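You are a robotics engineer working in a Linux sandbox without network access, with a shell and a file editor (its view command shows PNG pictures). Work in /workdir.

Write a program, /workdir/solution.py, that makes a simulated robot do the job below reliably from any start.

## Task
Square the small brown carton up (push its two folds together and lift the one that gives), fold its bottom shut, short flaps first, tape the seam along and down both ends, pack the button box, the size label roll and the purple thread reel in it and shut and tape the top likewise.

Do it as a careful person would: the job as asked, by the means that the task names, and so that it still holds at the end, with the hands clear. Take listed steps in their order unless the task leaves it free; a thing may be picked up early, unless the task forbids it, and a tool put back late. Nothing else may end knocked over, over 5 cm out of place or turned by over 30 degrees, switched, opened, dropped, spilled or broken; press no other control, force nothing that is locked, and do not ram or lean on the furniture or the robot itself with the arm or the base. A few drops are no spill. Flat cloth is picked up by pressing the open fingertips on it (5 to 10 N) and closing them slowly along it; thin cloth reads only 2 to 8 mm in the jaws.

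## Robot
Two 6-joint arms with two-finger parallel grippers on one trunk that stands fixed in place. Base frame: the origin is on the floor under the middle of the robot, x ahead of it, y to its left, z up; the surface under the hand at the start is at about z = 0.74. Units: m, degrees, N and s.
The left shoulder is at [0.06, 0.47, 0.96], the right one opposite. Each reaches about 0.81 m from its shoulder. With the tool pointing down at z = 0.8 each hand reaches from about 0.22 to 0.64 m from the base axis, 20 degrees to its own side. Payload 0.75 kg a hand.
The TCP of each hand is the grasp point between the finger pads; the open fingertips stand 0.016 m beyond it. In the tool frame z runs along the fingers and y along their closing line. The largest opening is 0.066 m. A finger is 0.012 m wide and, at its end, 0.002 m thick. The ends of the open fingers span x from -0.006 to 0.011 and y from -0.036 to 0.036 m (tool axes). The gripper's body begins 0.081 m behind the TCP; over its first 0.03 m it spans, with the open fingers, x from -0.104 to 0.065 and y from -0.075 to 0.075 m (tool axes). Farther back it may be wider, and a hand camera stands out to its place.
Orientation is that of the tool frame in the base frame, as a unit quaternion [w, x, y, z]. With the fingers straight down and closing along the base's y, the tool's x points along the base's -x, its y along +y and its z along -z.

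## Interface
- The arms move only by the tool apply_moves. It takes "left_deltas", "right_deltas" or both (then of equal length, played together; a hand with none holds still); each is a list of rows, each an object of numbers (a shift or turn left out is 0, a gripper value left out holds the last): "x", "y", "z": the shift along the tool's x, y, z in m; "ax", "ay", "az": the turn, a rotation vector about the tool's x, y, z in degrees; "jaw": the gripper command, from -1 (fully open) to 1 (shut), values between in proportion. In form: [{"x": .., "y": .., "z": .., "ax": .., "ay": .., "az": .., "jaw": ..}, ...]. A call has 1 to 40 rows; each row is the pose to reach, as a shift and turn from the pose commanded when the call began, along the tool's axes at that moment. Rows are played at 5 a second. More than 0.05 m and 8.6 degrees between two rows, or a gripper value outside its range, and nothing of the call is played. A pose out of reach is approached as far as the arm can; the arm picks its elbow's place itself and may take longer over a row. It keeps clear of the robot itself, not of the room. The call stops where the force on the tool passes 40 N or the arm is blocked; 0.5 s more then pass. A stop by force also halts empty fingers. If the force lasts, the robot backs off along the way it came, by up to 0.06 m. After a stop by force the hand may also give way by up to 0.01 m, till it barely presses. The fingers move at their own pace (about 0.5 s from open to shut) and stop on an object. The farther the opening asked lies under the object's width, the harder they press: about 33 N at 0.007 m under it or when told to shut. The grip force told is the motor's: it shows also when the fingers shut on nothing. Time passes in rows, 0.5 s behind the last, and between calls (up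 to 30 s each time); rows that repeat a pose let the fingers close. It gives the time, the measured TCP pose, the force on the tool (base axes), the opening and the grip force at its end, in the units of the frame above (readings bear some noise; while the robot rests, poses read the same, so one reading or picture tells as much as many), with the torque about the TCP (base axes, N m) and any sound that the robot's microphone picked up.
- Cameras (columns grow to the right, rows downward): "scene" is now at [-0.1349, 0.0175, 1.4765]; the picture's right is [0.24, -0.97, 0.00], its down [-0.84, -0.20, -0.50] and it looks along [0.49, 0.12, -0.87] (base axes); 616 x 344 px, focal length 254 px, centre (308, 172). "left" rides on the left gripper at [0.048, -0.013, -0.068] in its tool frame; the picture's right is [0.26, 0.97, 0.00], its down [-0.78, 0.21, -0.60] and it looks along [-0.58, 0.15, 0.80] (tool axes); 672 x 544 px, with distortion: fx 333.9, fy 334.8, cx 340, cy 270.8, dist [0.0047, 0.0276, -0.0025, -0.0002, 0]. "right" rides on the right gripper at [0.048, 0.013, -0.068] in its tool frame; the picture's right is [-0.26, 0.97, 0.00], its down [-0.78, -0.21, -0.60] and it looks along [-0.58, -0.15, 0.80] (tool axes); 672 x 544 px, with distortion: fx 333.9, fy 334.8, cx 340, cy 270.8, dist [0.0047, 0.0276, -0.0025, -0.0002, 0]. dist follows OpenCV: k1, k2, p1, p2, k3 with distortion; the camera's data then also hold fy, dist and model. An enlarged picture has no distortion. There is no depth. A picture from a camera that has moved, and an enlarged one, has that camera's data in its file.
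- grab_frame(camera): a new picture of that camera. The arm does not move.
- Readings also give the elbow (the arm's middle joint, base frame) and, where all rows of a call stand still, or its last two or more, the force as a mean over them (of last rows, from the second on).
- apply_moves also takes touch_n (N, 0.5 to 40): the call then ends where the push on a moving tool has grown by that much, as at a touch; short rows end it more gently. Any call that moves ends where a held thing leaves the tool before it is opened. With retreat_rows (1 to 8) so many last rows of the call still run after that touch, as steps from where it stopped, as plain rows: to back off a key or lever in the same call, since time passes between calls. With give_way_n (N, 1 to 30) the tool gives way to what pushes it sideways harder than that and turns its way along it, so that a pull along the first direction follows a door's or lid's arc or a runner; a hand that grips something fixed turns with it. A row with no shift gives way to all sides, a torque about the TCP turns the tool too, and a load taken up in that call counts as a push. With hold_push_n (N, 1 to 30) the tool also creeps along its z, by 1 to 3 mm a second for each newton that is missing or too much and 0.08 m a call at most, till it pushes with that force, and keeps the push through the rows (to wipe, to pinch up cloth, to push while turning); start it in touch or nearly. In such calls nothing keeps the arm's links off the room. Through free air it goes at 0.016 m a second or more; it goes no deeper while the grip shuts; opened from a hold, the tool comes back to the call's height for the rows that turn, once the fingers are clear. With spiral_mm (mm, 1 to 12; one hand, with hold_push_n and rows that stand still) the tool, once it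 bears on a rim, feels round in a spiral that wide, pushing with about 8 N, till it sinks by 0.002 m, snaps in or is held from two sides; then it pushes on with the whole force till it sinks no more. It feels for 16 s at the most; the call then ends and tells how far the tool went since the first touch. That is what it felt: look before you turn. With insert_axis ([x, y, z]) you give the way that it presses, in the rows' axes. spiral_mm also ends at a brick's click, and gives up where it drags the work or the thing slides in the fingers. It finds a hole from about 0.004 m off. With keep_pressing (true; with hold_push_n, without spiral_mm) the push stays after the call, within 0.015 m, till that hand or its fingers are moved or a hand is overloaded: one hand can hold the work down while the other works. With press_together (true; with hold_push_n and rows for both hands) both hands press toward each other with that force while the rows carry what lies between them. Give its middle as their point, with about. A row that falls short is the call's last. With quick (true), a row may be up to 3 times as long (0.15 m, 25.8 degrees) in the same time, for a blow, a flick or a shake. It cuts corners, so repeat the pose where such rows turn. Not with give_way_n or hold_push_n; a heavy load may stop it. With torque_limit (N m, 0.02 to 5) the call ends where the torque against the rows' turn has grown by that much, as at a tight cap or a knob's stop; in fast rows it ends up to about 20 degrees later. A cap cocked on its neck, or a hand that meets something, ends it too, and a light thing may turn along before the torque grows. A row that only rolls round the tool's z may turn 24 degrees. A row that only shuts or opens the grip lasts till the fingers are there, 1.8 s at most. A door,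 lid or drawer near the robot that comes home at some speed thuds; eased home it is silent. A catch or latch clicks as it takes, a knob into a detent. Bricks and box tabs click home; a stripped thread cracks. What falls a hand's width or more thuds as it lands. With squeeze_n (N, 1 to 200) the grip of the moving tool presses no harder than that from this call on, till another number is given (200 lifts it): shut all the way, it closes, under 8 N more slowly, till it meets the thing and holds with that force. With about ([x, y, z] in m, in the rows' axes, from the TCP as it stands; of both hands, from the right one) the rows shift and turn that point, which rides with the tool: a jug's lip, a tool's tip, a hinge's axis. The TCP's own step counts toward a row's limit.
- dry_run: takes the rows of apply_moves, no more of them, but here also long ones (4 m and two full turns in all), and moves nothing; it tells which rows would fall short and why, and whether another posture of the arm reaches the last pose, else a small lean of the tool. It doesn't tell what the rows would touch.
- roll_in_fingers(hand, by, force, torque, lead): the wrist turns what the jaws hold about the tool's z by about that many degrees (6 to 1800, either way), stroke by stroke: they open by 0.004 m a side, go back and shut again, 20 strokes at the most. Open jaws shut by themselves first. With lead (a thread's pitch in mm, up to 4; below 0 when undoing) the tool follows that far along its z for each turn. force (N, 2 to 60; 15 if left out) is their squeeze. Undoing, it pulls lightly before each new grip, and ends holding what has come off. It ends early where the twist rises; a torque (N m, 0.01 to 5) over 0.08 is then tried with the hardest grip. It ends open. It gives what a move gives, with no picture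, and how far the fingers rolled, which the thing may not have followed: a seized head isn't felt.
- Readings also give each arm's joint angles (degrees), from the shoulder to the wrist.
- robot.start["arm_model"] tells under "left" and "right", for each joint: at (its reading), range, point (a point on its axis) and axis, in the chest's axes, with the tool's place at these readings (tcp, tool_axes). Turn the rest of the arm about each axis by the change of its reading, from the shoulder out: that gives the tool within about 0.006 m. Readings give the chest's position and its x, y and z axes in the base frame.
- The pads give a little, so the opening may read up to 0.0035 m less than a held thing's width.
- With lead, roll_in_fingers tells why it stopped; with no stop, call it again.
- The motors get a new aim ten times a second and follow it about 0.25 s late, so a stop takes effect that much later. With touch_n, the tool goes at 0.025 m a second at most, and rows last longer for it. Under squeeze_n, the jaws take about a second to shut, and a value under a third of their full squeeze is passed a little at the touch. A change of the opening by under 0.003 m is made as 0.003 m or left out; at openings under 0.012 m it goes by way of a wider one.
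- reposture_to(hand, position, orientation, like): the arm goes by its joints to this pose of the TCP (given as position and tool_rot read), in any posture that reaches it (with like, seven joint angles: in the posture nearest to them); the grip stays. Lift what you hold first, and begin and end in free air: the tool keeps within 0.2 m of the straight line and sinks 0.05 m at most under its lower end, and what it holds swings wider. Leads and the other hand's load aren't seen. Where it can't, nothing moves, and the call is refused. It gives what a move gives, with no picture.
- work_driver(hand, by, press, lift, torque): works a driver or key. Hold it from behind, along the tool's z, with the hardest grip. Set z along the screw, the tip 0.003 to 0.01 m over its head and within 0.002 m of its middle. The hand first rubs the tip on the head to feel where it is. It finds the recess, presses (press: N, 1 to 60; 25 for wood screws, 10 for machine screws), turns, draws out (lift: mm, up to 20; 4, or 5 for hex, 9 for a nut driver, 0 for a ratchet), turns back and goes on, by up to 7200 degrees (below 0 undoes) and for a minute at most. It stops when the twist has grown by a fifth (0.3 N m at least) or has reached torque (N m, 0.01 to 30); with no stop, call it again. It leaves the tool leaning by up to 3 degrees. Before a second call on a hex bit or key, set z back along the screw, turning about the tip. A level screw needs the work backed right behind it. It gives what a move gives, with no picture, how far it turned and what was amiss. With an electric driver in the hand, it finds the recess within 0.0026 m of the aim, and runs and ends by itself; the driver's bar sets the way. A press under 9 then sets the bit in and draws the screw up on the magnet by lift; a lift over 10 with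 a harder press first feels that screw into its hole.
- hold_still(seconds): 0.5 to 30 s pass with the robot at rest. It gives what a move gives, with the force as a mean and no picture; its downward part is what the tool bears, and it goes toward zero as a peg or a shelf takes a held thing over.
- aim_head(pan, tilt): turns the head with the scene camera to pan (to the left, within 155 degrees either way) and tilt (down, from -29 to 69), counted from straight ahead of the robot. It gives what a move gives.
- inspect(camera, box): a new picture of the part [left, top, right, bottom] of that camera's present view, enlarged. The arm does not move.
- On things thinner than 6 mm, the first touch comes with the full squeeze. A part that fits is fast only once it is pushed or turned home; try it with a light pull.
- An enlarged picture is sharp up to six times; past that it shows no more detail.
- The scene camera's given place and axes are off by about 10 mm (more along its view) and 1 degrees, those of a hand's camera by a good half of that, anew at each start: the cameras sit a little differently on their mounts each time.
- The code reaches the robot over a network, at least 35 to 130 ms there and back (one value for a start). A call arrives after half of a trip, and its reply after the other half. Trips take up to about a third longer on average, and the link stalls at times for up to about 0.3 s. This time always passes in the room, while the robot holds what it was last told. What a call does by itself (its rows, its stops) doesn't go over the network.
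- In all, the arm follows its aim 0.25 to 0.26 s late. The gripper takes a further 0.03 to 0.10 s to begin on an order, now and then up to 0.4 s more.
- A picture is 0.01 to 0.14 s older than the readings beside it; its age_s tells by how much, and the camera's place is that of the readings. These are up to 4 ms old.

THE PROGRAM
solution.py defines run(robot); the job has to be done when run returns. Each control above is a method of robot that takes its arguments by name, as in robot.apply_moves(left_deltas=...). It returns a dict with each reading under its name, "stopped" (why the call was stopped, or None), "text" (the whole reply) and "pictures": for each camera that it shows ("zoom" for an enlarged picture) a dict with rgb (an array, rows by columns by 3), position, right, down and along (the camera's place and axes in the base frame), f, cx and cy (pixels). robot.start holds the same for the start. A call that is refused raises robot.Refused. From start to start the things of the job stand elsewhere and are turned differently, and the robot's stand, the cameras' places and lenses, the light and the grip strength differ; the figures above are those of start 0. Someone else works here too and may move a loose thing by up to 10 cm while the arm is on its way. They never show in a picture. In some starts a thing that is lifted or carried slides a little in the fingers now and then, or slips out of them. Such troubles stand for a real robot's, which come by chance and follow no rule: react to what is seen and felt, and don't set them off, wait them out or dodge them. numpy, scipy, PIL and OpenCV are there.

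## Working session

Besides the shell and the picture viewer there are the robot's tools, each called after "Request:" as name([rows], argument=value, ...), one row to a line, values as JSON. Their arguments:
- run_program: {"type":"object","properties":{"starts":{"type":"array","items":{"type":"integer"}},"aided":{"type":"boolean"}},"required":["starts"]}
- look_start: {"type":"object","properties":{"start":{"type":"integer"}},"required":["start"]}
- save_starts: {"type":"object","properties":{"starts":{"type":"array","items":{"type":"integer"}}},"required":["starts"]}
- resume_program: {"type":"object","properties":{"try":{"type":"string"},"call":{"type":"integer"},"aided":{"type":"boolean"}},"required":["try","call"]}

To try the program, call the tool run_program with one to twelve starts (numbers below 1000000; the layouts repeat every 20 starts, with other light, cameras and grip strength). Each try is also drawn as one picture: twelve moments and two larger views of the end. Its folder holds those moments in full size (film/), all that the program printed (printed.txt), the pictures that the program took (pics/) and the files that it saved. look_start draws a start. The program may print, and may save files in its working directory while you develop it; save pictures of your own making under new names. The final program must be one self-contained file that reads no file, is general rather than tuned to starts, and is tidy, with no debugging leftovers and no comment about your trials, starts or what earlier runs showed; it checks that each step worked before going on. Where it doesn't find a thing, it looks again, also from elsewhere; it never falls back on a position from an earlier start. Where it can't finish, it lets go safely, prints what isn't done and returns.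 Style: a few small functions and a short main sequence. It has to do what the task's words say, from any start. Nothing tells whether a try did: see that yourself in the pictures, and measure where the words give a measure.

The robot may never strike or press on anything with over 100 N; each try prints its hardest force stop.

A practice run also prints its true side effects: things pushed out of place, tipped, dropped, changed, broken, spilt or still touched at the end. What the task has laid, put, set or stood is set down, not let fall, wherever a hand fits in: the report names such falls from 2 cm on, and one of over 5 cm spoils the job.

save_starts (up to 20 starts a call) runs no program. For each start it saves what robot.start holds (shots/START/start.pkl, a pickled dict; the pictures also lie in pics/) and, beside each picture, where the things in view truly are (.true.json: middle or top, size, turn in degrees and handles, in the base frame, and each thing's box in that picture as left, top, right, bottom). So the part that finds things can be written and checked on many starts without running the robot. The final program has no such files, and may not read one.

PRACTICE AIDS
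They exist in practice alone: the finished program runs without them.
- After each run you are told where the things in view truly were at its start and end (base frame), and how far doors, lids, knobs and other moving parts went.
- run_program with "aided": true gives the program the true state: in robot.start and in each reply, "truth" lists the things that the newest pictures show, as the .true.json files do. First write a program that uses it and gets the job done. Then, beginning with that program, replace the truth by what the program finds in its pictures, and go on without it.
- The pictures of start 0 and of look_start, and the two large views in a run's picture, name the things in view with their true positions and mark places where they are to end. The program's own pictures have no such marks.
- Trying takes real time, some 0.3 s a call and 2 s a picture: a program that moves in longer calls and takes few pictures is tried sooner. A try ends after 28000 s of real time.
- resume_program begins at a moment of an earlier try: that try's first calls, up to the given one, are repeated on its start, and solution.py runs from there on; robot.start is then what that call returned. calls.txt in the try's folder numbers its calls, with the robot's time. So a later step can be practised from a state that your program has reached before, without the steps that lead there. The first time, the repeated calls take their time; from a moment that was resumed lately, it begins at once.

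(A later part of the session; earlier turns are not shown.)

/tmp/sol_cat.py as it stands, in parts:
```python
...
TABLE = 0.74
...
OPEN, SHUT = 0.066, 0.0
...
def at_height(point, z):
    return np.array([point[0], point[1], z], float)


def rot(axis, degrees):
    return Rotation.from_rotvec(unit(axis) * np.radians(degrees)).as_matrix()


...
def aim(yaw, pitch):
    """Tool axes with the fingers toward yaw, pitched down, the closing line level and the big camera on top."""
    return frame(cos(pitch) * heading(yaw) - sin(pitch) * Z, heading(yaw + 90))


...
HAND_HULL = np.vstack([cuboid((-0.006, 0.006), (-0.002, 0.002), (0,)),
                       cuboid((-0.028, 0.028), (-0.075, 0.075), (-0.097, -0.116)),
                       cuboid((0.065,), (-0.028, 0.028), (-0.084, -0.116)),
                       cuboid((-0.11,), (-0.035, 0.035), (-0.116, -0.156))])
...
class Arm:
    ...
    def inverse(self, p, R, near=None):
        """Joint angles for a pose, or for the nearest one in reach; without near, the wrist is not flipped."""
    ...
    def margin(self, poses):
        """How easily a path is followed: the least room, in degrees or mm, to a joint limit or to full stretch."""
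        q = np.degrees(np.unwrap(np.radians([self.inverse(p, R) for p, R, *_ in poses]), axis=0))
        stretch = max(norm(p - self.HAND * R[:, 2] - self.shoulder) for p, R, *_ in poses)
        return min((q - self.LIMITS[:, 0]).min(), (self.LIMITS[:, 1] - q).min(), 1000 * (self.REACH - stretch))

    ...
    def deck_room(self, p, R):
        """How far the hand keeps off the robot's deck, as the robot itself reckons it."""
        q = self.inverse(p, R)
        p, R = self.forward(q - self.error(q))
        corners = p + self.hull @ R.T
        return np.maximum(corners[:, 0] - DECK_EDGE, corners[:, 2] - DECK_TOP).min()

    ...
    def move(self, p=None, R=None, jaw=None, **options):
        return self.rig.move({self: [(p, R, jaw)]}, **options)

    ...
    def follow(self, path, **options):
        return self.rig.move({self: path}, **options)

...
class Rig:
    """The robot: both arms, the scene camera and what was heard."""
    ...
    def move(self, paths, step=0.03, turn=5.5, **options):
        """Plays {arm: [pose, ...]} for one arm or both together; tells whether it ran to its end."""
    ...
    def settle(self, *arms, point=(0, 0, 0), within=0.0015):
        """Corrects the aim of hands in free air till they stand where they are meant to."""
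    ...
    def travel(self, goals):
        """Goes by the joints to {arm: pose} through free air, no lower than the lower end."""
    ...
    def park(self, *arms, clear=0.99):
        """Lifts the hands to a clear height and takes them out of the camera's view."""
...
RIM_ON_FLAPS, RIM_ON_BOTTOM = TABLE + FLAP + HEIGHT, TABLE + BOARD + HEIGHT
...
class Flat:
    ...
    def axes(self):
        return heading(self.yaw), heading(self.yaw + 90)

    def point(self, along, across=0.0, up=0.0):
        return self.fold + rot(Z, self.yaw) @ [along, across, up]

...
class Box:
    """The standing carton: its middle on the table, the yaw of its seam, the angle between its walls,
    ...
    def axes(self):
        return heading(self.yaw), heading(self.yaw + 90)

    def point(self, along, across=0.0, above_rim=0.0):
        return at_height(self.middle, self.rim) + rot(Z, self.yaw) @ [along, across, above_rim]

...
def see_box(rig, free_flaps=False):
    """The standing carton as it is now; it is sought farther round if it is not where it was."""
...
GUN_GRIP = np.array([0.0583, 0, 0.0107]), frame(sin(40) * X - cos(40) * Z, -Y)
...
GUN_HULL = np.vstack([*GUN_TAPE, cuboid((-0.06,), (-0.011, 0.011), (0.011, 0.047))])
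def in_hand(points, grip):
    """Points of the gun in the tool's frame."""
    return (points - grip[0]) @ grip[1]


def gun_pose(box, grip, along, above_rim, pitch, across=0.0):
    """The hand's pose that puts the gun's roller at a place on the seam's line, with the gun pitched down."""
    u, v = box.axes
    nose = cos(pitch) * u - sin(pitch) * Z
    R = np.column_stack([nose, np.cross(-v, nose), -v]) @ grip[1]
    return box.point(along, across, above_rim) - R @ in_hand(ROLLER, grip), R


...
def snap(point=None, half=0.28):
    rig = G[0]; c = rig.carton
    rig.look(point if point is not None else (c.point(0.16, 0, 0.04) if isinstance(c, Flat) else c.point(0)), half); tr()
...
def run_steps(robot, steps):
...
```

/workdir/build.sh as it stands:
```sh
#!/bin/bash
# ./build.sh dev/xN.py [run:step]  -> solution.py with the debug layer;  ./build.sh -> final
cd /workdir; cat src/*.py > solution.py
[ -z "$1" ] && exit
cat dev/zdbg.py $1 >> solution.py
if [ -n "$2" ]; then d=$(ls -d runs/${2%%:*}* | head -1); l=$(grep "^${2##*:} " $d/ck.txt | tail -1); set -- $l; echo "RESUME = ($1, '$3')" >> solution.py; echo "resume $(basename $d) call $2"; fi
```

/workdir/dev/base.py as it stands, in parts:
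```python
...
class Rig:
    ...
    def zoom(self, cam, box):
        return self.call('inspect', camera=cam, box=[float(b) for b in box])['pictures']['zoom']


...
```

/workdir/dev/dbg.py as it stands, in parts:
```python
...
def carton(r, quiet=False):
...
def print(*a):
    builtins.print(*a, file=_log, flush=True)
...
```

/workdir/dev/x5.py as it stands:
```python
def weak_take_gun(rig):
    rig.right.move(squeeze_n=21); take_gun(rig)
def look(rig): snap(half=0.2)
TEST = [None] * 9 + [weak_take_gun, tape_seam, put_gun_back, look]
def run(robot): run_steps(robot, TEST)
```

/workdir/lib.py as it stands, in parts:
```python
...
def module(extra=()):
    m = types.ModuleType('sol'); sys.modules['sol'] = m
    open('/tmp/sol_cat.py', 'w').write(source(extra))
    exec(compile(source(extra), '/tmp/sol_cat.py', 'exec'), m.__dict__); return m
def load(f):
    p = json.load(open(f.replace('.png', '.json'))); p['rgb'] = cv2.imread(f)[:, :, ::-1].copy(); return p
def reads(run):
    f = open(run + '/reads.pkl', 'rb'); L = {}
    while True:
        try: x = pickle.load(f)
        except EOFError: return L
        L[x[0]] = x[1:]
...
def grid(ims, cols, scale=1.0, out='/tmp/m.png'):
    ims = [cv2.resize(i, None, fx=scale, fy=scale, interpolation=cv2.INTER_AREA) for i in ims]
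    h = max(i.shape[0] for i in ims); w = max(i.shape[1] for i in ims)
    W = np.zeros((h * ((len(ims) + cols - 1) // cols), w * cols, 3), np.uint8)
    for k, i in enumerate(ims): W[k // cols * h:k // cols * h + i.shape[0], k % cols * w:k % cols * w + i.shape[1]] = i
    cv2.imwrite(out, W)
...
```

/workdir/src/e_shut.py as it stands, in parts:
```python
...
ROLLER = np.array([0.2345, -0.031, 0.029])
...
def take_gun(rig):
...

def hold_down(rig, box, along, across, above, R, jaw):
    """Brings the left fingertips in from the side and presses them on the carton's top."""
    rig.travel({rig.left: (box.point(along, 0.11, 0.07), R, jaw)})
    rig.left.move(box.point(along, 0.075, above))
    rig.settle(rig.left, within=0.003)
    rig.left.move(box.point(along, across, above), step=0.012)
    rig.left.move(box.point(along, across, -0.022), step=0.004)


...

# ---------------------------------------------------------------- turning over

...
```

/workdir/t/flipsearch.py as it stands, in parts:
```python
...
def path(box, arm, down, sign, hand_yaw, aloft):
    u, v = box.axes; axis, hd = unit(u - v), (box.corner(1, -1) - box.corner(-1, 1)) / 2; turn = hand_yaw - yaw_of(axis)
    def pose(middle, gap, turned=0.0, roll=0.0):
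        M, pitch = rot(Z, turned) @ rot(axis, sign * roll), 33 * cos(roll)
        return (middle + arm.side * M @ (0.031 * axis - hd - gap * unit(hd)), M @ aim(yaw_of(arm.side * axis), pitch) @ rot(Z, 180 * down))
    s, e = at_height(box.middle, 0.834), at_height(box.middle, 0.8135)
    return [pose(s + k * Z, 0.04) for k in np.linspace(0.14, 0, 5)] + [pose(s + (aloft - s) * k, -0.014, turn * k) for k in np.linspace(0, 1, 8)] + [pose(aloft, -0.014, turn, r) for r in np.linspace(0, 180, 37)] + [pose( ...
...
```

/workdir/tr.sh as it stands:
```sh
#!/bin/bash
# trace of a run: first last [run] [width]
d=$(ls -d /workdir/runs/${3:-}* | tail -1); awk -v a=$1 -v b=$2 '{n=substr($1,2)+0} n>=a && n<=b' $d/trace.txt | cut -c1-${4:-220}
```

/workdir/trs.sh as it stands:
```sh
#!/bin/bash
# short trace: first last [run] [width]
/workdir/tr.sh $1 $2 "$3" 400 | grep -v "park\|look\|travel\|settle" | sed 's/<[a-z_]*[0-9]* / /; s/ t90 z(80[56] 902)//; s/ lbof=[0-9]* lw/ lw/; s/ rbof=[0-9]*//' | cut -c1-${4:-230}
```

```bash
cd /workdir && ./trs.sh 262 290 070 300; cat t/tapeq.py; ls runs | tail -30; ls runs/070*/ | head -30
```

```text
#262 t685 let_up1164 |L (363 -104 924) e(-2 -1 -8) F(0 -1 -6) w66
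#263 t686 let_up1165 |L (414 -25 928) e(1 1 -4) F(9 -10 -3) w66
#264 t687 let_up1166 |L (416 -25 966) e(3 2 -6) F(1 0 -6) w66
#265 t691 roll1174 |R (411 -102 1085) e(9 3 12) F(8 6 7) w22 ROLLER est(-15 6 15) true(-22 -6 16) HEARD rip
#267 t695 hold_down1157 |L (486 -92 912) e(-4 0 -15) F(2 -1 3) w0
#271 t699 hold_down1159 |L (455 -146 926) e(-1 1 -1) F(-13 13 3) w0
#272 t702 hold_down1160 |L (457 -152 909) e(2 -5 29) F(-5 4 13) w0
#274 t706 roll1174 |R (369 -77 1084) e(9 1 12) F(4 0 1) w22 ROLLER est(-77 5 15) true(-84 -6 15) || (370 -186 854) y-32 babof=90 fbof=89 lw=88 HEARD rip, rip
#275 t707 roll1174 |R (354 -68 1081) e(9 1 9) F(4 2 0) w22 ROLLER est(-94 4 13) true(-101 -9 12)
#277 t714 roll1174 |R (258 -7 1051) e(-1 9 3) F(0 -5 -3) w22 ROLLER est(-102 6 9) true(-110 -4 -1) HEARD rip
#278 t715 roll1174 |R (254 -5 1049) e(-2 9 2) F(-2 -7 -4) w22 ROLLER est(-102 5 9) true(-111 -5 -1)
#279 t718 roll1174 |R (227 12 1046) e(7 4 -1) F(1 -11 -6) w22 ROLLER est(-132 4 7) true(-142 -7 -4)
#280 t720 roll1174 |R (229 10 1019) e(5 4 0) F(-1 0 0) w22 ROLLER est(-130 3 -20) true(-137 -8 -30)
#281 t723 roll1174 |R (256 -8 1017) e(-9 11 0) F(-5 15 -3) w23 ROLLER est(-100 4 -24) true(-113 -10 -36) || (371 -187 854) y-32 babof=90 fbof=89 lw=88 HEARD snap
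#282 t725 roll1174 |R (256 -7 981) e(-8 12 5) F(-4 1 2) w23 ROLLER est(-104 7 -58) true(-116 -3 -72) || (374 -189 854) y-32 babof=90 fbof=89 lw=88
#284 t732 roll1174 |R (284 -23 1004) e(-10 14 9) F(-3 13 0) w23 ROLLER est(-142 7 -64) true(-160 -5 -68)
#285 t734 let_up1164 |L (454 -147 926) e(-1 0 -6) F(6 -6 -4) w0 || (392 -202 854) y-31 babof=90 fbof=89 lw=88
#286 t736 let_up1165 |L (506 -69 926) e(3 2 -6) F(19 -15 -1) w0
#287 t737 let_up1166 |L (506 -69 965) e(4 2 -7) F(2 -1 -5) w0 || (393 -203 854) y-31 babof=90 fbof=89 lw=88
#290 t746 roll1174 |R (269 -12 1124) e(6 6 -1) F(-3 -11 -10) w23 ROLLER est(-156 9 60) true(-172 3 52) || (394 -204 854) y-30 babof=90 fbof=89 lw=88
import sys; sys.path.insert(0,'/workdir'); from lib import *
S=module(); globals().update(vars(S))
class R0: start=pickle.load(open('/workdir/shots/0/start.pkl','rb'))
rig=Rig(R0); a=rig.right
for x,y in ((0.41,-0.13),(0.41,-0.11),(0.375,-0.11),(0.375,-0.155)):
  for rim in (RIM_ON_FLAPS,RIM_ON_BOTTOM):
    for turn in (-3,-13):
        grip=GUN_GRIP[0]+0.008*X,rot(Y,turn)@GUN_GRIP[1]; box=Box(np.array([x,y,TABLE]),-33,rim=rim); s=''
        for pitch in (85,92,97,102):
            P=[gun_pose(box,grip,u,z,pitch) for u,z in ((0.125,-0.055),(0.11,0.0),(0.1,0.016))]
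            s+=' | %d: %s'%(pitch,' '.join('%3.0f'%a.margin([p]) for p in P))
        print(x,y,'%.2f'%rim,turn,s,a.inverse(*P[1]).round(0))
047_start6
048_start0
048_start12
048_start17
048_start3
048_start7
049_start0
049_start12
049_start4
050_start3
051_start6
052_start6
053_start6
054_start6
055_start6
056_start6
057_start6
058_start6
059_start6
060_start6
061_start6
062_start6
063_start6
064_start6
065_start6
066_start6
067_start6
068_start6
069_start6
070_start6
calls.txt
ck.txt
film
film.png
log.txt
pics
printed.txt
reads.pkl
solution.py
trace.txt
```

```bash
cd /workdir && cat runs/070*/printed.txt | head -40; ls runs/043*/; ls dev; grep -n "" runs/043*/log.txt | cut -c1-220 | head -60
```

```text
calls.txt
film
film.png
log.txt
pics
printed.txt
reads.pkl
solution.py
state.txt
base.py
dbg.py
e1.py
e10.py
e11.py
e12.py
e13.py
e14.py
e15.py
e16.py
e17.py
e18.py
e19.py
e2.py
e20.py
e21.py
e22.py
e23.py
e24.py
e25.py
e26.py
e27.py
e28.py
e29.py
e3.py
e30.py
e31.py
e32.py
e4.py
e5.py
e6.py
e7.py
e8.py
e9.py
kin.py
x1.py
x2.py
x3.py
x4.py
x5.py
x6.py
zdbg.py
1:     carton [0.353, -0.225, 0.854] yaw -8.0 tilt 90 z [0.806, 0.902];babof=88.4 batf=3.2 baw=92.8 fbof=90.4 lbof=92.7 lw=87.2
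2:#261 edge |L 338 -101 918 e 2 -6 29 F -2 1 12 w66 r -3 -1 0 |R 134 -142 1059 e -1 -2 -4 F 0 1 2 w21
3:     carton [0.353, -0.226, 0.854] yaw -8.0 tilt 90 z [0.806, 0.902];babof=88.5 batf=2.8 baw=92.8 fbof=90.4 lbof=92.7 lw=87.2 rbof=90.1 rw=87.2
4:     roller read [-109  -20   12] true [-105    1    9] pitch 38 []
5:#267 hold |L 400 -171 918 e 2 -8 53 F -7 10 18 w65 r -5 -1 0
6:#268 over |L 400 -171 918 e 2 -8 53 F -6 9 19 w65 r -5 -1 0 |R 126 -141 1046 e 2 -2 -5 F 1 1 -1 w21
7:     carton [0.354, -0.238, 0.853] yaw -8.0 tilt 90 z [0.805, 0.901];babof=88.8 batf=-3.3 baw=92.8 fbof=90.3 lbof=92.7 lw=87.2 rbof=90.0
8:     roller read [-115  -11    3] true [-112   10   -2] pitch 37 []
9:#270 corner |L 401 -171 918 e 3 -8 52 F -5 8 19 w66 r -5 -1 0 |R 121 -135 1032 e -16 6 5 F -11 1 6 w21 r 1 -1 3
10:    heard: rip
11:     carton [0.354, -0.238, 0.853] yaw -8.0 tilt 90 z [0.805, 0.901];babof=88.9 batf=-3.2 baw=92.8 fbof=90.3 lbof=92.7 lw=87.2 rbof=90.0
12:     roller read [-112    6   -3] true [-112   10   -9] pitch 34 []
13:#272 down |L 406 -170 918 e 7 -7 53 F -5 6 18 w66 r -5 -1 1 |R 122 -132 1026 e -20 10 12 F -14 2 12 w21 r 1 -2 5
14:     carton [0.359, -0.238, 0.853] yaw -8.0 tilt 90 z [0.805, 0.901];babof=88.9 batf=-1.8 baw=92.8 fbof=90.4 lbof=92.7 lw=87.2 rbof=90.0
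15:     roller read [-114   15   -6] true [-112   12  -10] pitch 32 []
16:#274 down |L 408 -169 918 e 9 -6 53 F -4 6 18 w66 r -5 -1 1 |R 135 -140 993 e -8 2 -1 F -7 1 2 w22
17:    heard: rip
18:     carton [0.363, -0.237, 0.853] yaw -7.0 tilt 90 z [0.805, 0.902];babof=89.0 batf=-1.2 baw=92.8 fbof=90.4 lbof=92.7 lw=87.2 rbof=90.0
19:     roller read [-109   -3  -46] true [-114  -11  -57] pitch 37 []
20:#276 off |L 408 -169 918 e 9 -6 53 F -3 6 19 w66 r -5 -1 1 |R 117 -143 986 e 4 -6 -8 F 4 -5 -4 w22
21:     carton [0.363, -0.237, 0.853] yaw -7.0 tilt 90 z [0.805, 0.901];babof=89.0 batf=-1.2 baw=92.8 fbof=90.4 lbof=92.7 lw=87.2 rbof=90.0
22:     roller read [-123  -14  -49] true [-129  -19  -61] pitch 37 []
23:#278 on |L 408 -169 918 e 9 -6 53 F -4 6 17 w66 r -5 -1 1 |R 135 -142 984 e 0 -1 -7 F -3 8 -6 w22
24:     carton [0.363, -0.237, 0.853] yaw -7.0 tilt 90 z [0.805, 0.901];babof=89.0 batf=-1.2 baw=92.8 fbof=90.4 lbof=92.7 lw=87.2 rbof=90.1
25:     roller read [-131  -10  -73] true [-136  -17  -83] pitch 46 []
26:#280 tilt |L 408 -169 918 e 9 -6 53 F -3 5 18 w66 r -5 -1 1 |R 170 -150 998 e -2 -5 -13 F -2 1 -9 w22
27:     carton [0.363, -0.237, 0.853] yaw -7.0 tilt 90 z [0.805, 0.901];babof=89.0 batf=-1.2 baw=92.8 fbof=90.4 lbof=92.7 lw=87.2 rbof=90.2
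28:     roller read [-132  -17  -80] true [-138  -20  -89] pitch 59 []
29:#282 tilt |L 408 -169 918 e 10 -6 52 F 0 2 17 w66 r -5 -1 1 |R 192 -147 1020 e -14 4 -3 F -9 -1 0 w22
30:     carton [0.363, -0.237, 0.853] yaw -7.0 tilt 90 z [0.805, 0.901];babof=89.1 batf=-1.1 baw=92.8 fbof=90.4 lbof=92.7 lw=87.2 rbof=90.3
31:     roller read [-150   -3  -70] true [-154   -9  -78] pitch 71 []
32:#284 away |L 408 -169 918 e 9 -6 53 F 0 1 17 w66 r -5 -1 1 |R 139 -143 1130 e -1 -2 -15 F -1 0 -9 w21
33:    heard: snap
34:     carton [0.363, -0.237, 0.853] yaw -7.0 tilt 90 z [0.805, 0.902];babof=89.2 batf=-1.1 baw=92.8 fbof=90.4 lbof=92.7 lw=87.2 rbof=90.6
35:     roller read [-176  -14   48] true [-180  -14   41] pitch 62 []
36:#286 aside |R 286 -345 1167 e -4 -4 -9 F -4 1 -9 w21
37:     carton [0.363, -0.231, 0.854] yaw -7.0 tilt 90 z [0.806, 0.902];babof=89.2 baw=92.8 fbof=90.4 lbof=92.7 lw=87.2 rbof=90.6 rw=87.2
38:#292 above |R 484 -483 811 e -1 -1 -2 F -1 0 0 w21 q -7 18 132 128 13 39
39:     carton [0.363, -0.231, 0.854] yaw -7.0 tilt 90 z [0.806, 0.902];babof=89.2 baw=92.8 fbof=90.4 lbof=92.7 lw=87.2 rbof=90.6
40:      red tape gun [0.526, -0.454, 0.811] 11.0 3 [0.774, 0.848] [[0.438, -0.489, 0.815]]
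41:#294 down |R 484 -481 767 e 0 1 4 F -8 -1 9 w21
42:      red tape gun [0.526, -0.451, 0.769] 11.0 0 [0.74, 0.798] [[0.437, -0.486, 0.769]]
43:      red tape gun [0.526, -0.451, 0.769] 11.0 0 [0.74, 0.798] [[0.438, -0.486, 0.769]]
```

```bash
cd /workdir && ls runs/070*/pics | tail; cat lib.py; cat > t/nearq.py <<'E'
import sys; sys.path.insert(0,'/workdir'); from lib import *
S=module(); globals().update(vars(S))
class R0: start=pickle.load(open('/workdir/shots/0/start.pkl','rb'))
rig=Rig(R0); a=rig.right
for x,y in ((0.41,-0.13),(0.41,-0.11),(0.375,-0.11),(0.375,-0.155)):
  for rim in (RIM_ON_FLAPS,RIM_ON_BOTTOM):
    for turn in (-3,-13):
        grip=GUN_GRIP[0]+0.008*X,rot(Y,turn)@GUN_GRIP[1]; box=Box(np.array([x,y,TABLE]),-33,rim=rim); s=''
        a.hull=np.vstack([HAND_HULL,in_hand(GUN_HULL,grip)])
        for pitch in (25,30,35,44):
            P=[gun_pose(box,grip,u,z,pitch) for u,z in ((-0.13,0.008),(-0.085,-0.07))]
            s+=' | %d: %s deck %3.0f'%(pitch,' '.join('%3.0f'%a.margin([p]) for p in P),1000*a.deck_room(*P[1]))
        print(x,y,'%.2f'%rim,turn,s,a.inverse(*P[1]).round(0))
E
./build.sh dev/x5.py >/dev/null; python3 t/nearq.py
```

```text
309_zoom.json
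309_zoom.png
321_zoom.json
321_zoom.png
324_zoom.json
324_zoom.png
332_zoom.json
332_zoom.png
354_zoom.json
354_zoom.png
"""offline helpers: loads src/*.py as one module"""
import glob, json, pickle, numpy as np, cv2, types, sys
def source(extra=()):
    return '\n'.join(open(f).read() for f in sorted(glob.glob('/workdir/src/*.py')) + list(extra))
def module(extra=()):
    m = types.ModuleType('sol'); sys.modules['sol'] = m
    open('/tmp/sol_cat.py', 'w').write(source(extra))
    exec(compile(source(extra), '/tmp/sol_cat.py', 'exec'), m.__dict__); return m
def load(f):
    p = json.load(open(f.replace('.png', '.json'))); p['rgb'] = cv2.imread(f)[:, :, ::-1].copy(); return p
def reads(run):
    f = open(run + '/reads.pkl', 'rb'); L = {}
    while True:
        try: x = pickle.load(f)
        except EOFError: return L
        L[x[0]] = x[1:]
def draw(view, solids, colour=(0, 255, 0), im=None):
    im = np.ascontiguousarray(np.asarray(view.picture['rgb'])[:, :, ::-1]) if im is None else im
    for s in solids: cv2.polylines(im, [cv2.convexHull((16 * view.project(s)).astype(np.int32))], True, colour, 1, cv2.LINE_AA, 4)
    return im
def grid(ims, cols, scale=1.0, out='/tmp/m.png'):
    ims = [cv2.resize(i, None, fx=scale, fy=scale, interpolation=cv2.INTER_AREA) for i in ims]
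    h = max(i.shape[0] for i in ims); w = max(i.shape[1] for i in ims)
    W = np.zeros((h * ((len(ims) + cols - 1) // cols), w * cols, 3), np.uint8)
    for k, i in enumerate(ims): W[k // cols * h:k // cols * h + i.shape[0], k % cols * w:k % cols * w + i.shape[1]] = i
    cv2.imwrite(out, W)
np.set_printoptions(suppress=True, linewidth=200, precision=4)
0.41 -0.13 0.90 -3  | 25:  45  41 deck  36 | 30:  49  45 deck  55 | 35:  52  49 deck  72 | 44:  55  45 deck  83 [ 85.  14. 109. -77.  53.  57.]
0.41 -0.13 0.90 -13  | 25:  40  37 deck  42 | 30:  43  42 deck  62 | 35:  47  46 deck  72 | 44:  53  52 deck  83 [ 86.  18.  99. -64.  62.  45.]
0.41 -0.13 0.84 -3  | 25:  39  33 deck -27 | 30:  43  37 deck  -8 | 35:  47  41 deck  10 | 44:  51  43 deck  41 [ 85.  21. 112. -86.  51.  70.]
0.41 -0.13 0.84 -13  | 25:  34  30 deck -20 | 30:  39  34 deck  -1 | 35:  43  39 deck  18 | 44:  49  46 deck  51 [ 86.  24. 103. -70.  58.  56.]
0.41 -0.11 0.90 -3  | 25:  42  39 deck  36 | 30:  45  43 deck  55 | 35:  49  46 deck  72 | 44:  55  46 deck  83 [ 86.  17. 104. -76.  54.  55.]
0.41 -0.11 0.90 -13  | 25:  36  34 deck  42 | 30:  40  38 deck  62 | 35:  43  42 deck  72 | 44:  49  49 deck  83 [ 86.  21.  94. -63.  63.  43.]
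0.41 -0.11 0.84 -3  | 25:  36  30 deck -26 | 30:  40  35 deck  -8 | 35:  44  39 deck  10 | 44:  50  44 deck  41 [ 86.  24. 107. -84.  52.  67.]
0.41 -0.11 0.84 -13  | 25:  31  27 deck -20 | 30:  35  31 deck  -1 | 35:  39  36 deck  18 | 44:  46  43 deck  51 [ 86.  27.  98. -69.  59.  54.]
0.375 -0.11 0.90 -3  | 25:  41  38 deck  36 | 30:  44  42 deck  47 | 35:  48  46 deck  54 | 44:  54  50 deck  64 [ 91.  17. 104. -74.  58.  56.]
0.375 -0.11 0.90 -13  | 25:  35  34 deck  38 | 30:  39  38 deck  46 | 35:  42  42 deck  54 | 44:  48  49 deck  64 [ 91.  21.  94. -62.  66.  46.]
0.375 -0.11 0.84 -3  | 25:  35  30 deck -27 | 30:  39  34 deck  -8 | 35:  43  39 deck  10 | 44:  50  46 deck  40 [ 91.  24. 108. -81.  55.  68.]
0.375 -0.11 0.84 -13  | 25:  30  26 deck -20 | 30:  34  31 deck  -1 | 35:  38  36 deck  18 | 44:  46  43 deck  42 [ 91.  27.  98. -67.  62.  55.]
0.375 -0.155 0.90 -3  | 25:  47  44 deck  36 | 30:  50  49 deck  46 | 35:  53  53 deck  54 | 44:  59  49 deck  64 [ 91.  10. 115. -76.  57.  60.]
0.375 -0.155 0.90 -13  | 25:  38  41 deck  38 | 30:  41  45 deck  46 | 35:  44  49 deck  54 | 44:  50  56 deck  64 [ 91.  13. 106. -64.  64.  50.]
0.375 -0.155 0.84 -3  | 25:  42  35 deck -27 | 30:  46  40 deck  -8 | 35:  50  44 deck  10 | 44:  55  47 deck  40 [ 91.  18. 118. -84.  55.  74.]
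0.375 -0.155 0.84 -13  | 25:  37  33 deck -21 | 30:  42  37 deck  -1 | 35:  46  42 deck  18 | 44:  53  50 deck  42 [ 91.  20. 110. -69.  60.  61.]
```

```bash
cd /workdir && python3 - <<'E'
import sys; sys.path.insert(0,'/workdir'); from lib import *
S=module(); globals().update(vars(S))
import glob
L=reads('runs/070_start6'); 
fs=sorted(glob.glob('runs/070_start6/pics/*zoom.png')); print([f[-12:-9] for f in fs])
ims=[cv2.imread(f) for f in fs]
grid([ims[1],ims[3],ims[-2],ims[-1]],2,1.2)
E
grep -n "grip" runs/070*/log.txt
```

```text
['275', '277', '294', '295', '309', '321', '324', '332', '354']
3:    grip [  0.011 -16.219] 0.9753440366972477
```

View /tmp/m.png

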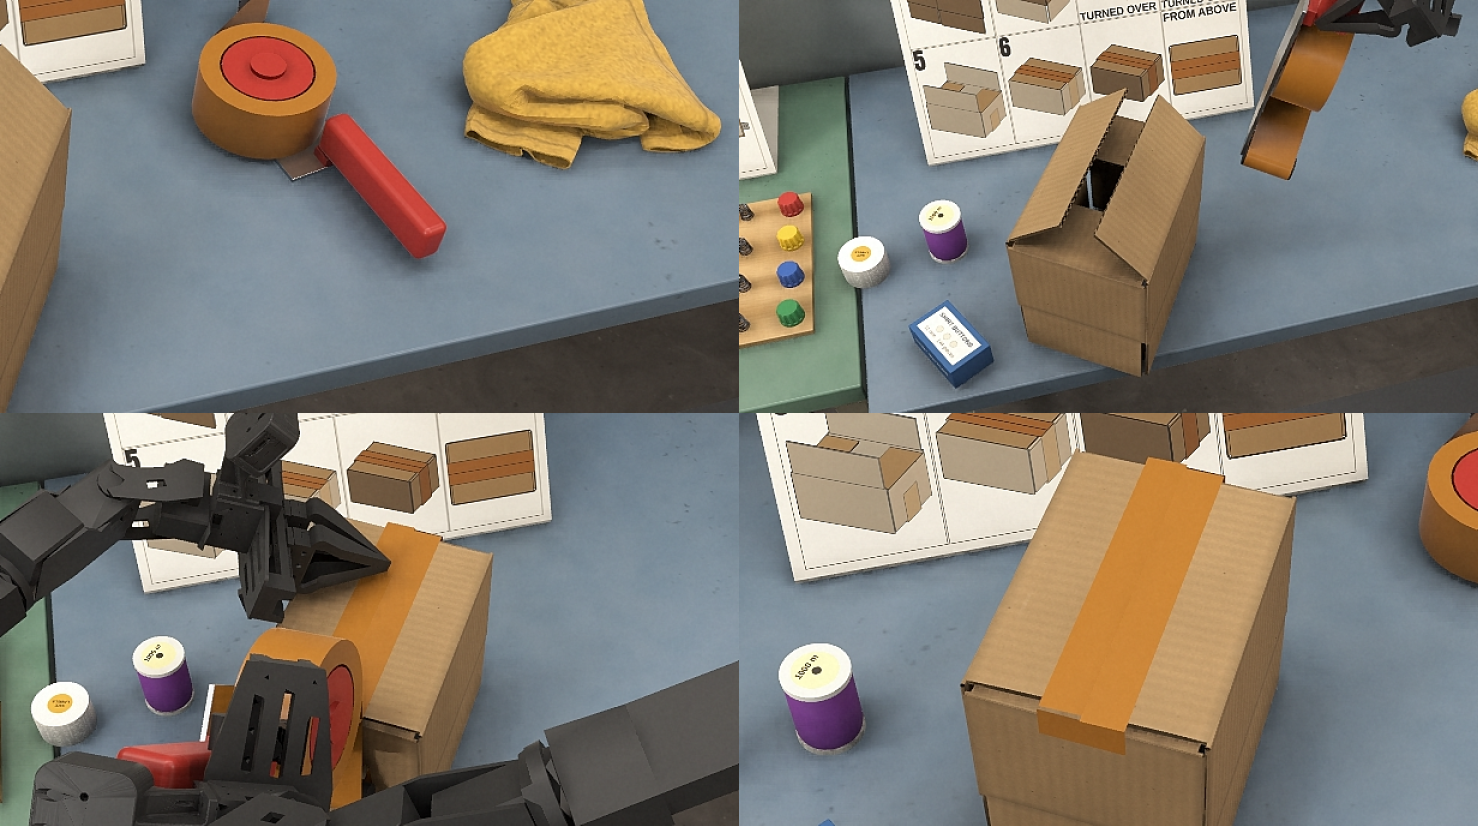

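```bash
cd /workdir && cat t/gunv.py; python3 - <<'E'
import sys; sys.path.insert(0,'/workdir'); from lib import *
S=module(); globals().update(vars(S))
L=reads('runs/070_start6')
for n,(r,T,name,ce,cg,lo,ro) in L.items():
    if name=='inspect': print(n,end=' ')
E
```

```text
import sys; sys.path.insert(0,'/workdir'); from lib import *
S=module(); globals().update({k:v for k,v in vars(S).items() if not k.startswith('__')})
d=sorted(glob.glob('/workdir/runs/%s*'%sys.argv[1]))[-1]; L=reads(d); n=int(sys.argv[3])
class Rb: pass
r,T,name,ce,cg,lo,ro=L[n]; view=View(load(d+'/pics/%s_zoom.png'%sys.argv[2]),ce,cg)
rb=Rb(); rb.start=dict(r,pictures={'scene':None}); a=Rig(rb).right; a.offsets=ro; p,R=a.measured()
grip=lambda k:(GUN_GRIP[0]+k[0]*X, rot(Y,k[1])@GUN_GRIP[1])
solids=lambda k:[p+in_hand(pts,grip(k))@R.T for pts in GUN_TAPE]
votes=view.votes(view.card|view.masks['red'])
for t in (0,-8,8):
    k=climb(lambda k:view.support(solids(k),votes),[0,t],[0.004,1.5]); print(k,view.support(solids(k),votes),view.share(solids(k),view.card|view.masks['red']))
g=T['red tape gun']; Gm=R@GUN_GRIP[1].T; h=np.array(g['handles'][0]); e=unit(np.array(g['centre'])-h); w=unit(Gm[:,2]-e*(e@Gm[:,2])); A=cos(10.9)*e-sin(10.9)*np.cross(w,e); Q=h+0.2345*A-0.031*np.cross(w,A)
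print('err before',1000*(Q-p-R@in_hand(ROLLER,GUN_GRIP))@Gm,'after',1000*(Q-p-R@in_hand(ROLLER,grip(k)))@Gm)
im=draw(view,solids([0,0]),(255,0,0)); im=draw(view,solids(k),(0,255,0),im); m=np.ascontiguousarray(view.picture['rgb'][:,:,::-1])//3; m[view.card]=(0,128,255); m[view.robot]=(90,0,0)
grid([im[:,150:450],m[:,150:450]],2,2.5)
231 247 248 261 273 276 283 304 
```

```bash
cd /workdir && python3 t/gunv.py 070 294 247
```

```text
Traceback (most recent call last):
  File "/workdir/t/gunv.py", line 6, in <module>
    rb=Rb(); rb.start=dict(r,pictures={'scene':None}); a=Rig(rb).right; a.offsets=ro; p,R=a.measured()
                                                         ~~~^^^^
  File "/tmp/sol_cat.py", line 267, in __init__
    self.left, self.right = Arm(self, 'left'), Arm(self, 'right')
                            ~~~^^^^^^^^^^^^^^
  File "/tmp/sol_cat.py", line 111, in __init__
    self.adopt()
    ~~~~~~~~~~^^
  File "/tmp/sol_cat.py", line 189, in adopt
    q = self.read_joints()
  File "/tmp/sol_cat.py", line 168, in read_joints
    w, x, y, z = self.reading('tool_rot')
                 ~~~~~~~~~~~~^^^^^^^^^^^^
  File "/tmp/sol_cat.py", line 165, in reading
    return self.rig.last[f'{self.name}_{name}']
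           ~~~~~~~~~~~~~^^^^^^^^^^^^^^^^^^^^^^^
KeyError: 'left_tool_rot'
```

View /tmp/m.png

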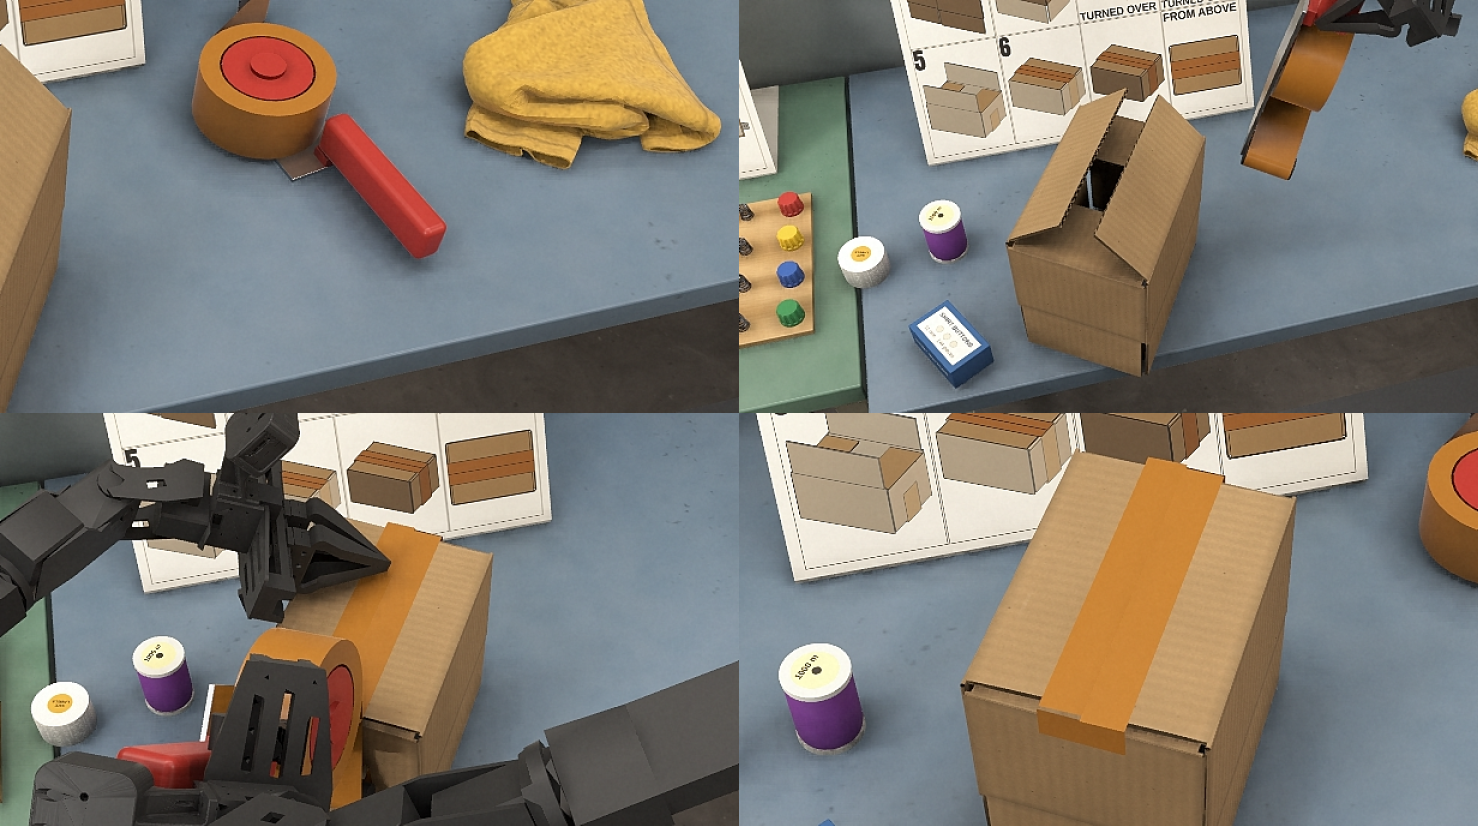

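```bash
cd /workdir && sed -i "s/rb.start=dict(r,pictures/rb.start=dict(L[n-1][0],pictures/" t/gunv.py && python3 t/gunv.py 070 294 247
```

```text
[  0.0115 -16.2188] 11644.000000000002 0.9242203439230545
[  0.0115 -16.25  ] 11643.0 0.9243385086376558
[  0.0115 -16.1875] 11646.999999999998 0.9242369053689808
err before [-13.6785  -3.435  -43.9719] after [-0.7506 -3.435   2.6689]
```

```bash
cd /workdir && python3 - <<'E'
s=open('src/e_shut.py').read()
a=s.index('def hold_down'); b=s.index('# ---------------------------------------------------------------- turning over')
new='''def hold_down(rig, along, across, above, R, jaw):
    """Brings the left fingertips in from the side and presses them on the carton's top."""
    arm, box = rig.left, rig.carton
    rig.travel({arm: (box.point(along, 0.11, 0.07), R, jaw)})
    arm.move(box.point(along, 0.075, above))
    rig.settle(arm, within=0.003)
    arm.move(box.point(along, across, above), step=0.012)
    arm.move(box.point(along, across, -0.022), step=0.004)


def let_up(rig):
    rig.left.move(at_height(rig.left.p, rig.carton.rim + 0.03), step=0.005)
    rig.left.follow([(rig.left.p + 0.09 * rig.carton.axes[1] + up * Z,) for up in (0, 0.04)])


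def roll(rig, *places, step=0.004):
    """Leads the gun's roller through places on the seam's line and gives what was heard meanwhile."""
    rig.heard = ''
    rig.right.follow([gun_pose(rig.carton, rig.grip, *place) for place in places], step=step, turn=2.5)
    return rig.heard


def tape_far_end(rig):
    """Rolls up the far wall, harder each time, till the tape is heard to come off the roll."""
    roll(rig, (0.135, 0.05, 90, -0.15), (0.135, 0.05, 97), step=0.02)
    for pressed in (0.082, 0.074, 0.066):
        roll(rig, (0.128, -0.06, 97), step=0.012)
        rig.settle(rig.right, point=in_hand(ROLLER, rig.grip))
        if 'rip' in roll(rig, (pressed, -0.06, 97, 0.008), (pressed, -0.008, 97, 0.008)):
            return True
        roll(rig, (0.135, -0.008, 97))
    return False


def tape_top(rig):
    """Rolls along the seam; half way, the left hand changes over from before the roller to behind it."""
    heard = roll(rig, (0.094, 0.014, 97), (0.075, 0.014, 97), (0.06, 0.003, 97), (-0.005, 0.003, 97))
    snap()
    let_up(rig)
    heard += roll(rig, (-0.02, 0.003, 80))
    hold_down(rig, 0.05, 0.01, 0.025, aim(rig.carton.yaw - 65, 26), SHUT)
    snap()
    heard += roll(rig, (-0.085, 0.003, 85), (-0.115, 0.003, 85))
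    return 'snap' not in heard


def tape_near_end(rig):
    """Rolls down the near wall, then tips the gun till its blade parts the tape."""
    heard = roll(rig, (-0.12, 0.008, 70), (-0.12, 0.008, 35))
    snap()
    heard += roll(rig, (-0.122, -0.014, 35), (-0.083, -0.018, 35))
    snap()
    heard += roll(rig, (-0.083, -0.062, 35))
    snap()
    for pitch in range(44, 76, 6):
        if 'snap' in roll(rig, (-0.098, -0.062, pitch)):
            break
    snap()
    roll(rig, (-0.14, -0.062, pitch), step=0.008)
    return 'snap' not in heard


def tape_seam(rig):
    box = see_box(rig, free_flaps=True)
    hold_down(rig, -0.05, 0, 0.07, aim(box.yaw - 47, 38), OPEN)
    rig.carton = replace(box, long_flaps=(90, 90))
    taped = tape_far_end(rig) and tape_top(rig) and tape_near_end(rig)
    let_up(rig)
    rig.park(rig.left, clear=0)
    roll(rig, (-0.14, 0.06, 65), step=0.012)
    return taped


'''
open('src/e_shut.py','w').write(s[:a]+new+s[b:])
E
cat > dev/x5.py <<'E'
def weak_take_gun(rig):
    rig.right.move(squeeze_n=21); take_gun(rig)
def look(rig): snap(half=0.2)
TEST = [None] * 9 + [weak_take_gun, tape_seam, put_gun_back, look, turn_over, look]
def run(robot): run_steps(robot, TEST)
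E
./build.sh dev/x5.py 061:9; sed -n '/def turn_over/,$p' src/e_shut.py; cat dev/e29.py | head -60
```

```text
resume 061_start6 call 229
def turn_over(rig):
    """Takes the carton between the open jaws of both hands, by two opposite corners, and rolls it over."""
    box, arms = see_box(rig), (rig.left, rig.right)
    u, v = box.axes
    axis, half_diagonal = unit(u - v), (box.corner(1, -1) - box.corner(-1, 1)) / 2
    turn = -86 - yaw_of(axis)

    def poses(middle, gap, turned=0.0, roll=0.0):
        M, pitch = rot(Z, turned) @ rot(axis, roll), 37 * cos(roll)
        return {arm: (middle + arm.side * M @ ((0.033 - 0.006 * abs(sin(pitch))) * axis - half_diagonal - gap * unit(half_diagonal)),
                      M @ aim(yaw_of(arm.side * axis), pitch) @ rot(Z, 180), OPEN) for arm in arms}

    def go(stages, **options):
        return rig.move({arm: [poses(*stage)[arm] for stage in stages] for arm in arms}, **options)

    start, aloft = at_height(box.middle, WALL_MIDDLE - 0.018), np.array([0.42, -0.12, 0.95])
    end = at_height(box.middle, RIM_ON_BOTTOM - HEIGHT / 2 + 0.018)
    rig.travel(poses(start + 0.14 * Z, 0.04))
    go([(start, 0.04)], step=0.015)
    rig.settle(*arms)
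    go([(start, -0.014)], step=0.004)
    go([(start + 0.09 * Z, -0.014), (aloft, -0.014, turn)], step=0.01)
    go([(aloft, -0.014, turn, roll) for roll in np.linspace(0, 180, 38)])
    go([(end + 0.09 * Z, -0.014, turn, 180), (end - 0.004 * Z, -0.014, turn, 180)], step=0.006)
    go([(end, 0.045, turn, 180)], step=0.005)
    rig.carton = Box(box.middle, box.yaw + turn - 90, 180 - box.angle, RIM_ON_BOTTOM)
    rig.park(*arms)

def run(robot):
    g = resumed(robot)
    P = [0.38, -0.17, 0.86]; snap(g, P, 0.3)
    m, u, v = tube(g); S = {g.L: 1, g.R: -1}
    c0 = m - 0.024*Z; d = unit(0.0968*u - 0.068*v); yaw0 = np.degrees(np.arctan2(d[1], d[0]))
    def at(a, c, roll, gap, turn=0, pitch=33):
        n = S[a]*unit(u - v); b = pitch*cd(roll)
        R = frame(cd(b)*n - sd(b)*Z, np.cross(n, Z)); R = R if R[2, 0] < 0 else R @ rot(Z, 180)
        M = rot(Z, turn) @ rot(u - v, roll)
        return tcp(c + M @ (-S[a]*(0.1183 + gap)*d + (0.033 - 0.006*abs(sd(b)))*n), M @ R), M @ R, -1
    c1 = np.array([0.40, -0.12, 0.96]); tn = -85 - yaw0; c2 = np.array([0.43, -0.15, 0.8155])
    def path(a, s): return [at(a, c0 + 0.14*Z, 0, 0.05), at(a, c0, 0, 0.05), at(a, c0, 0, -0.02)] + [at(a, c0 + (c1 - c0)*k, 0, -0.02, tn*k) for k in np.linspace(0, 1, 9)] + [at(a, c1, r, -0.02, tn) for r in np.linspace(0, 180*s, 19)] + [at(a, c2, 180*s, 0.05, tn)]
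    for s in (1, -1):
        for a in S: print(s, a.name, branch(a, path(a, s)))
    s = SIGN
    for a in S:
        b = branch(a, path(a, s))
        p, R, _ = at(a, c0, 0, 0.035); g.move(a, jaw=-1); jgo(g, a, p + 0.13*Z, R, b); settle(g, a, p, 1, step=0.015)
    off = {a: a.p - at(a, c0, 0, 0.035)[0] for a in S}
    def go(tag, *pts, **kw):
        g.play({a: [(at(a, *x)[0] + off[a], at(a, *x)[1]) for x in pts] for a in S}, **kw); show(g, tag, q=True); snap(g, P, 0.3)
    go('squeeze', (c0, 0, -0.018), step=0.004)
    go('lift', (c0 + 0.09*Z, 0, -0.018), (c1, 0, -0.018, tn), step=0.01)
    go('roll', *[(c1, r, -0.018, tn) for r in np.linspace(0, 90*s, 19)])
    go('roll', *[(c1, r, -0.018, tn) for r in np.linspace(90*s, 180*s, 19)])
    go('down', (c2 + 0.09*Z, 180*s, -0.018, tn), (c2 - 0.004*Z, 180*s, -0.018, tn), step=0.006)
    go('free', (c2, 180*s, 0.04, tn), step=0.005)
    g.play({a: [(a.p + 0.14*Z, None, 1)] for a in S}); snap(g, P, 0.3)
    flush(g)
SIGN = 1
```

Request:
resume_program(try="061_start6", call=229, aided=true)

```text
start 6: the program ran to its end; ended at 841 s after 95 calls; force stops 0; side effects: none; picture: runs/071_start6/film.png
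truly, at the start (base frame, m): small brown carton middle [0.477, -0.115, 0.742], turned -90.0 degrees; button box middle [0.369, 0.05, 0.756], turned -152.0 degrees; small brown carton inside top [0.435, -0.115, 0.808], turned -90.0 degrees; size label roll middle [0.498, 0.131, 0.755], turned 73.0 degrees; purple thread reel middle [0.507, 0.04, 0.769], turned -40.0 degrees; small brown carton left bottom flap middle [0.4, -0.085, 0.748], turned to 0.0 degrees (shut 90.0, open 0.0); small brown carton front bottom flap middle [0.396, -0.115, 0.742], turned to 0.0 degrees (shut 90.0, open 0.0); small brown carton back bottom flap middle [0.396, -0.245, 0.75], turned to 0.0 degrees (shut 90.0, open 0.0); green thumb knob middle [0.449, 0.21, 0.757], turned -90.0 degrees; small brown carton left wall middle [0.477, -0.085, 0.748], turned to 2.0 degrees (shut 90.0, open 0.0); blue thumb knob middle [0.501, 0.21, 0.757], turned -90.0 degrees; tension spring middle [0.449, 0.26, 0.757], turned -90.0 degrees; small brown carton back wall middle [0.477, -0.245, 0.75], turned to 178.0 degrees (shut 90.0, open 0.0); tension spring middle [0.501, 0.26, 0.757], turned -90.0 degrees; yellow thumb knob middle [0.553, 0.21, 0.757], turned -90.0 degrees; spring peg board middle [0.527, 0.235, 0.747], turned -90.0 degrees
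truly, at the end (base frame, m): small brown carton middle [0.461, -0.178, 0.792], turned -133.0 degrees; button box middle [0.369, 0.05, 0.756], turned -152.0 degrees; size label roll middle [0.498, 0.131, 0.755], turned 73.0 degrees; purple thread reel middle [0.507, 0.04, 0.769], turned -40.0 degrees; tension spring middle [0.449, 0.26, 0.757], turned -90.0 degrees; eyelet bar middle [0.462, 0.44, 0.75], turned -88.0 degrees; green thumb knob middle [0.449, 0.21, 0.757], turned -90.0 degrees; small brown carton right top flap middle [0.343, -0.204, 0.868], turned to -1.0 degrees (shut 90.0, open 0.0); blue thumb knob middle [0.501, 0.21, 0.757], turned -90.0 degrees; red tape gun middle [0.534, -0.456, 0.769], turned 11.0 degrees; spring peg board middle [0.527, 0.235, 0.747], turned -90.0 degrees; small brown carton right wall middle [0.344, -0.204, 0.791], turned to 87.5 degrees (shut 90.0, open 0.0)
truly, parts that move: small brown carton left bottom flap turns from 90 (shut) to 0 (open) degrees: 0 at the start, 0 to 90.2 on the way, 89.7 at the end; small brown carton front bottom flap turns from 90 (shut) to 0 (open) degrees: 0 at the start, 0 to 89.2 on the way, 89.1 at the end; small brown carton back bottom flap turns from 90 (shut) to 0 (open) degrees: 0 at the start, 0 to 90.4 on the way, 90.1 at the end; small brown carton left wall turns from 90 (shut) to 0 (open) degrees: 2 at the start, 2 to 87.7 on the way, 87.5 at the end; small brown carton back wall turns from 90 (shut) to 0 (open) degrees: 178 at the start, 92.3 to 178 on the way, 92.5 at the end; small brown carton right bottom flap turns from 90 (shut) to 0 (open) degrees: 88.4 at the start, 88.4 to 90 on the way, 89.7 at the end; small brown carton right top flap turns from 90 (shut) to 0 (open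) degrees: -1.1 at the start, -1.1 to -1 on the way, -1 at the end; small brown carton front top flap turns from 90 (shut) to 0 (open) degrees: 1 at the start, 0.7 to 1.6 on the way, 1.4 at the end
```

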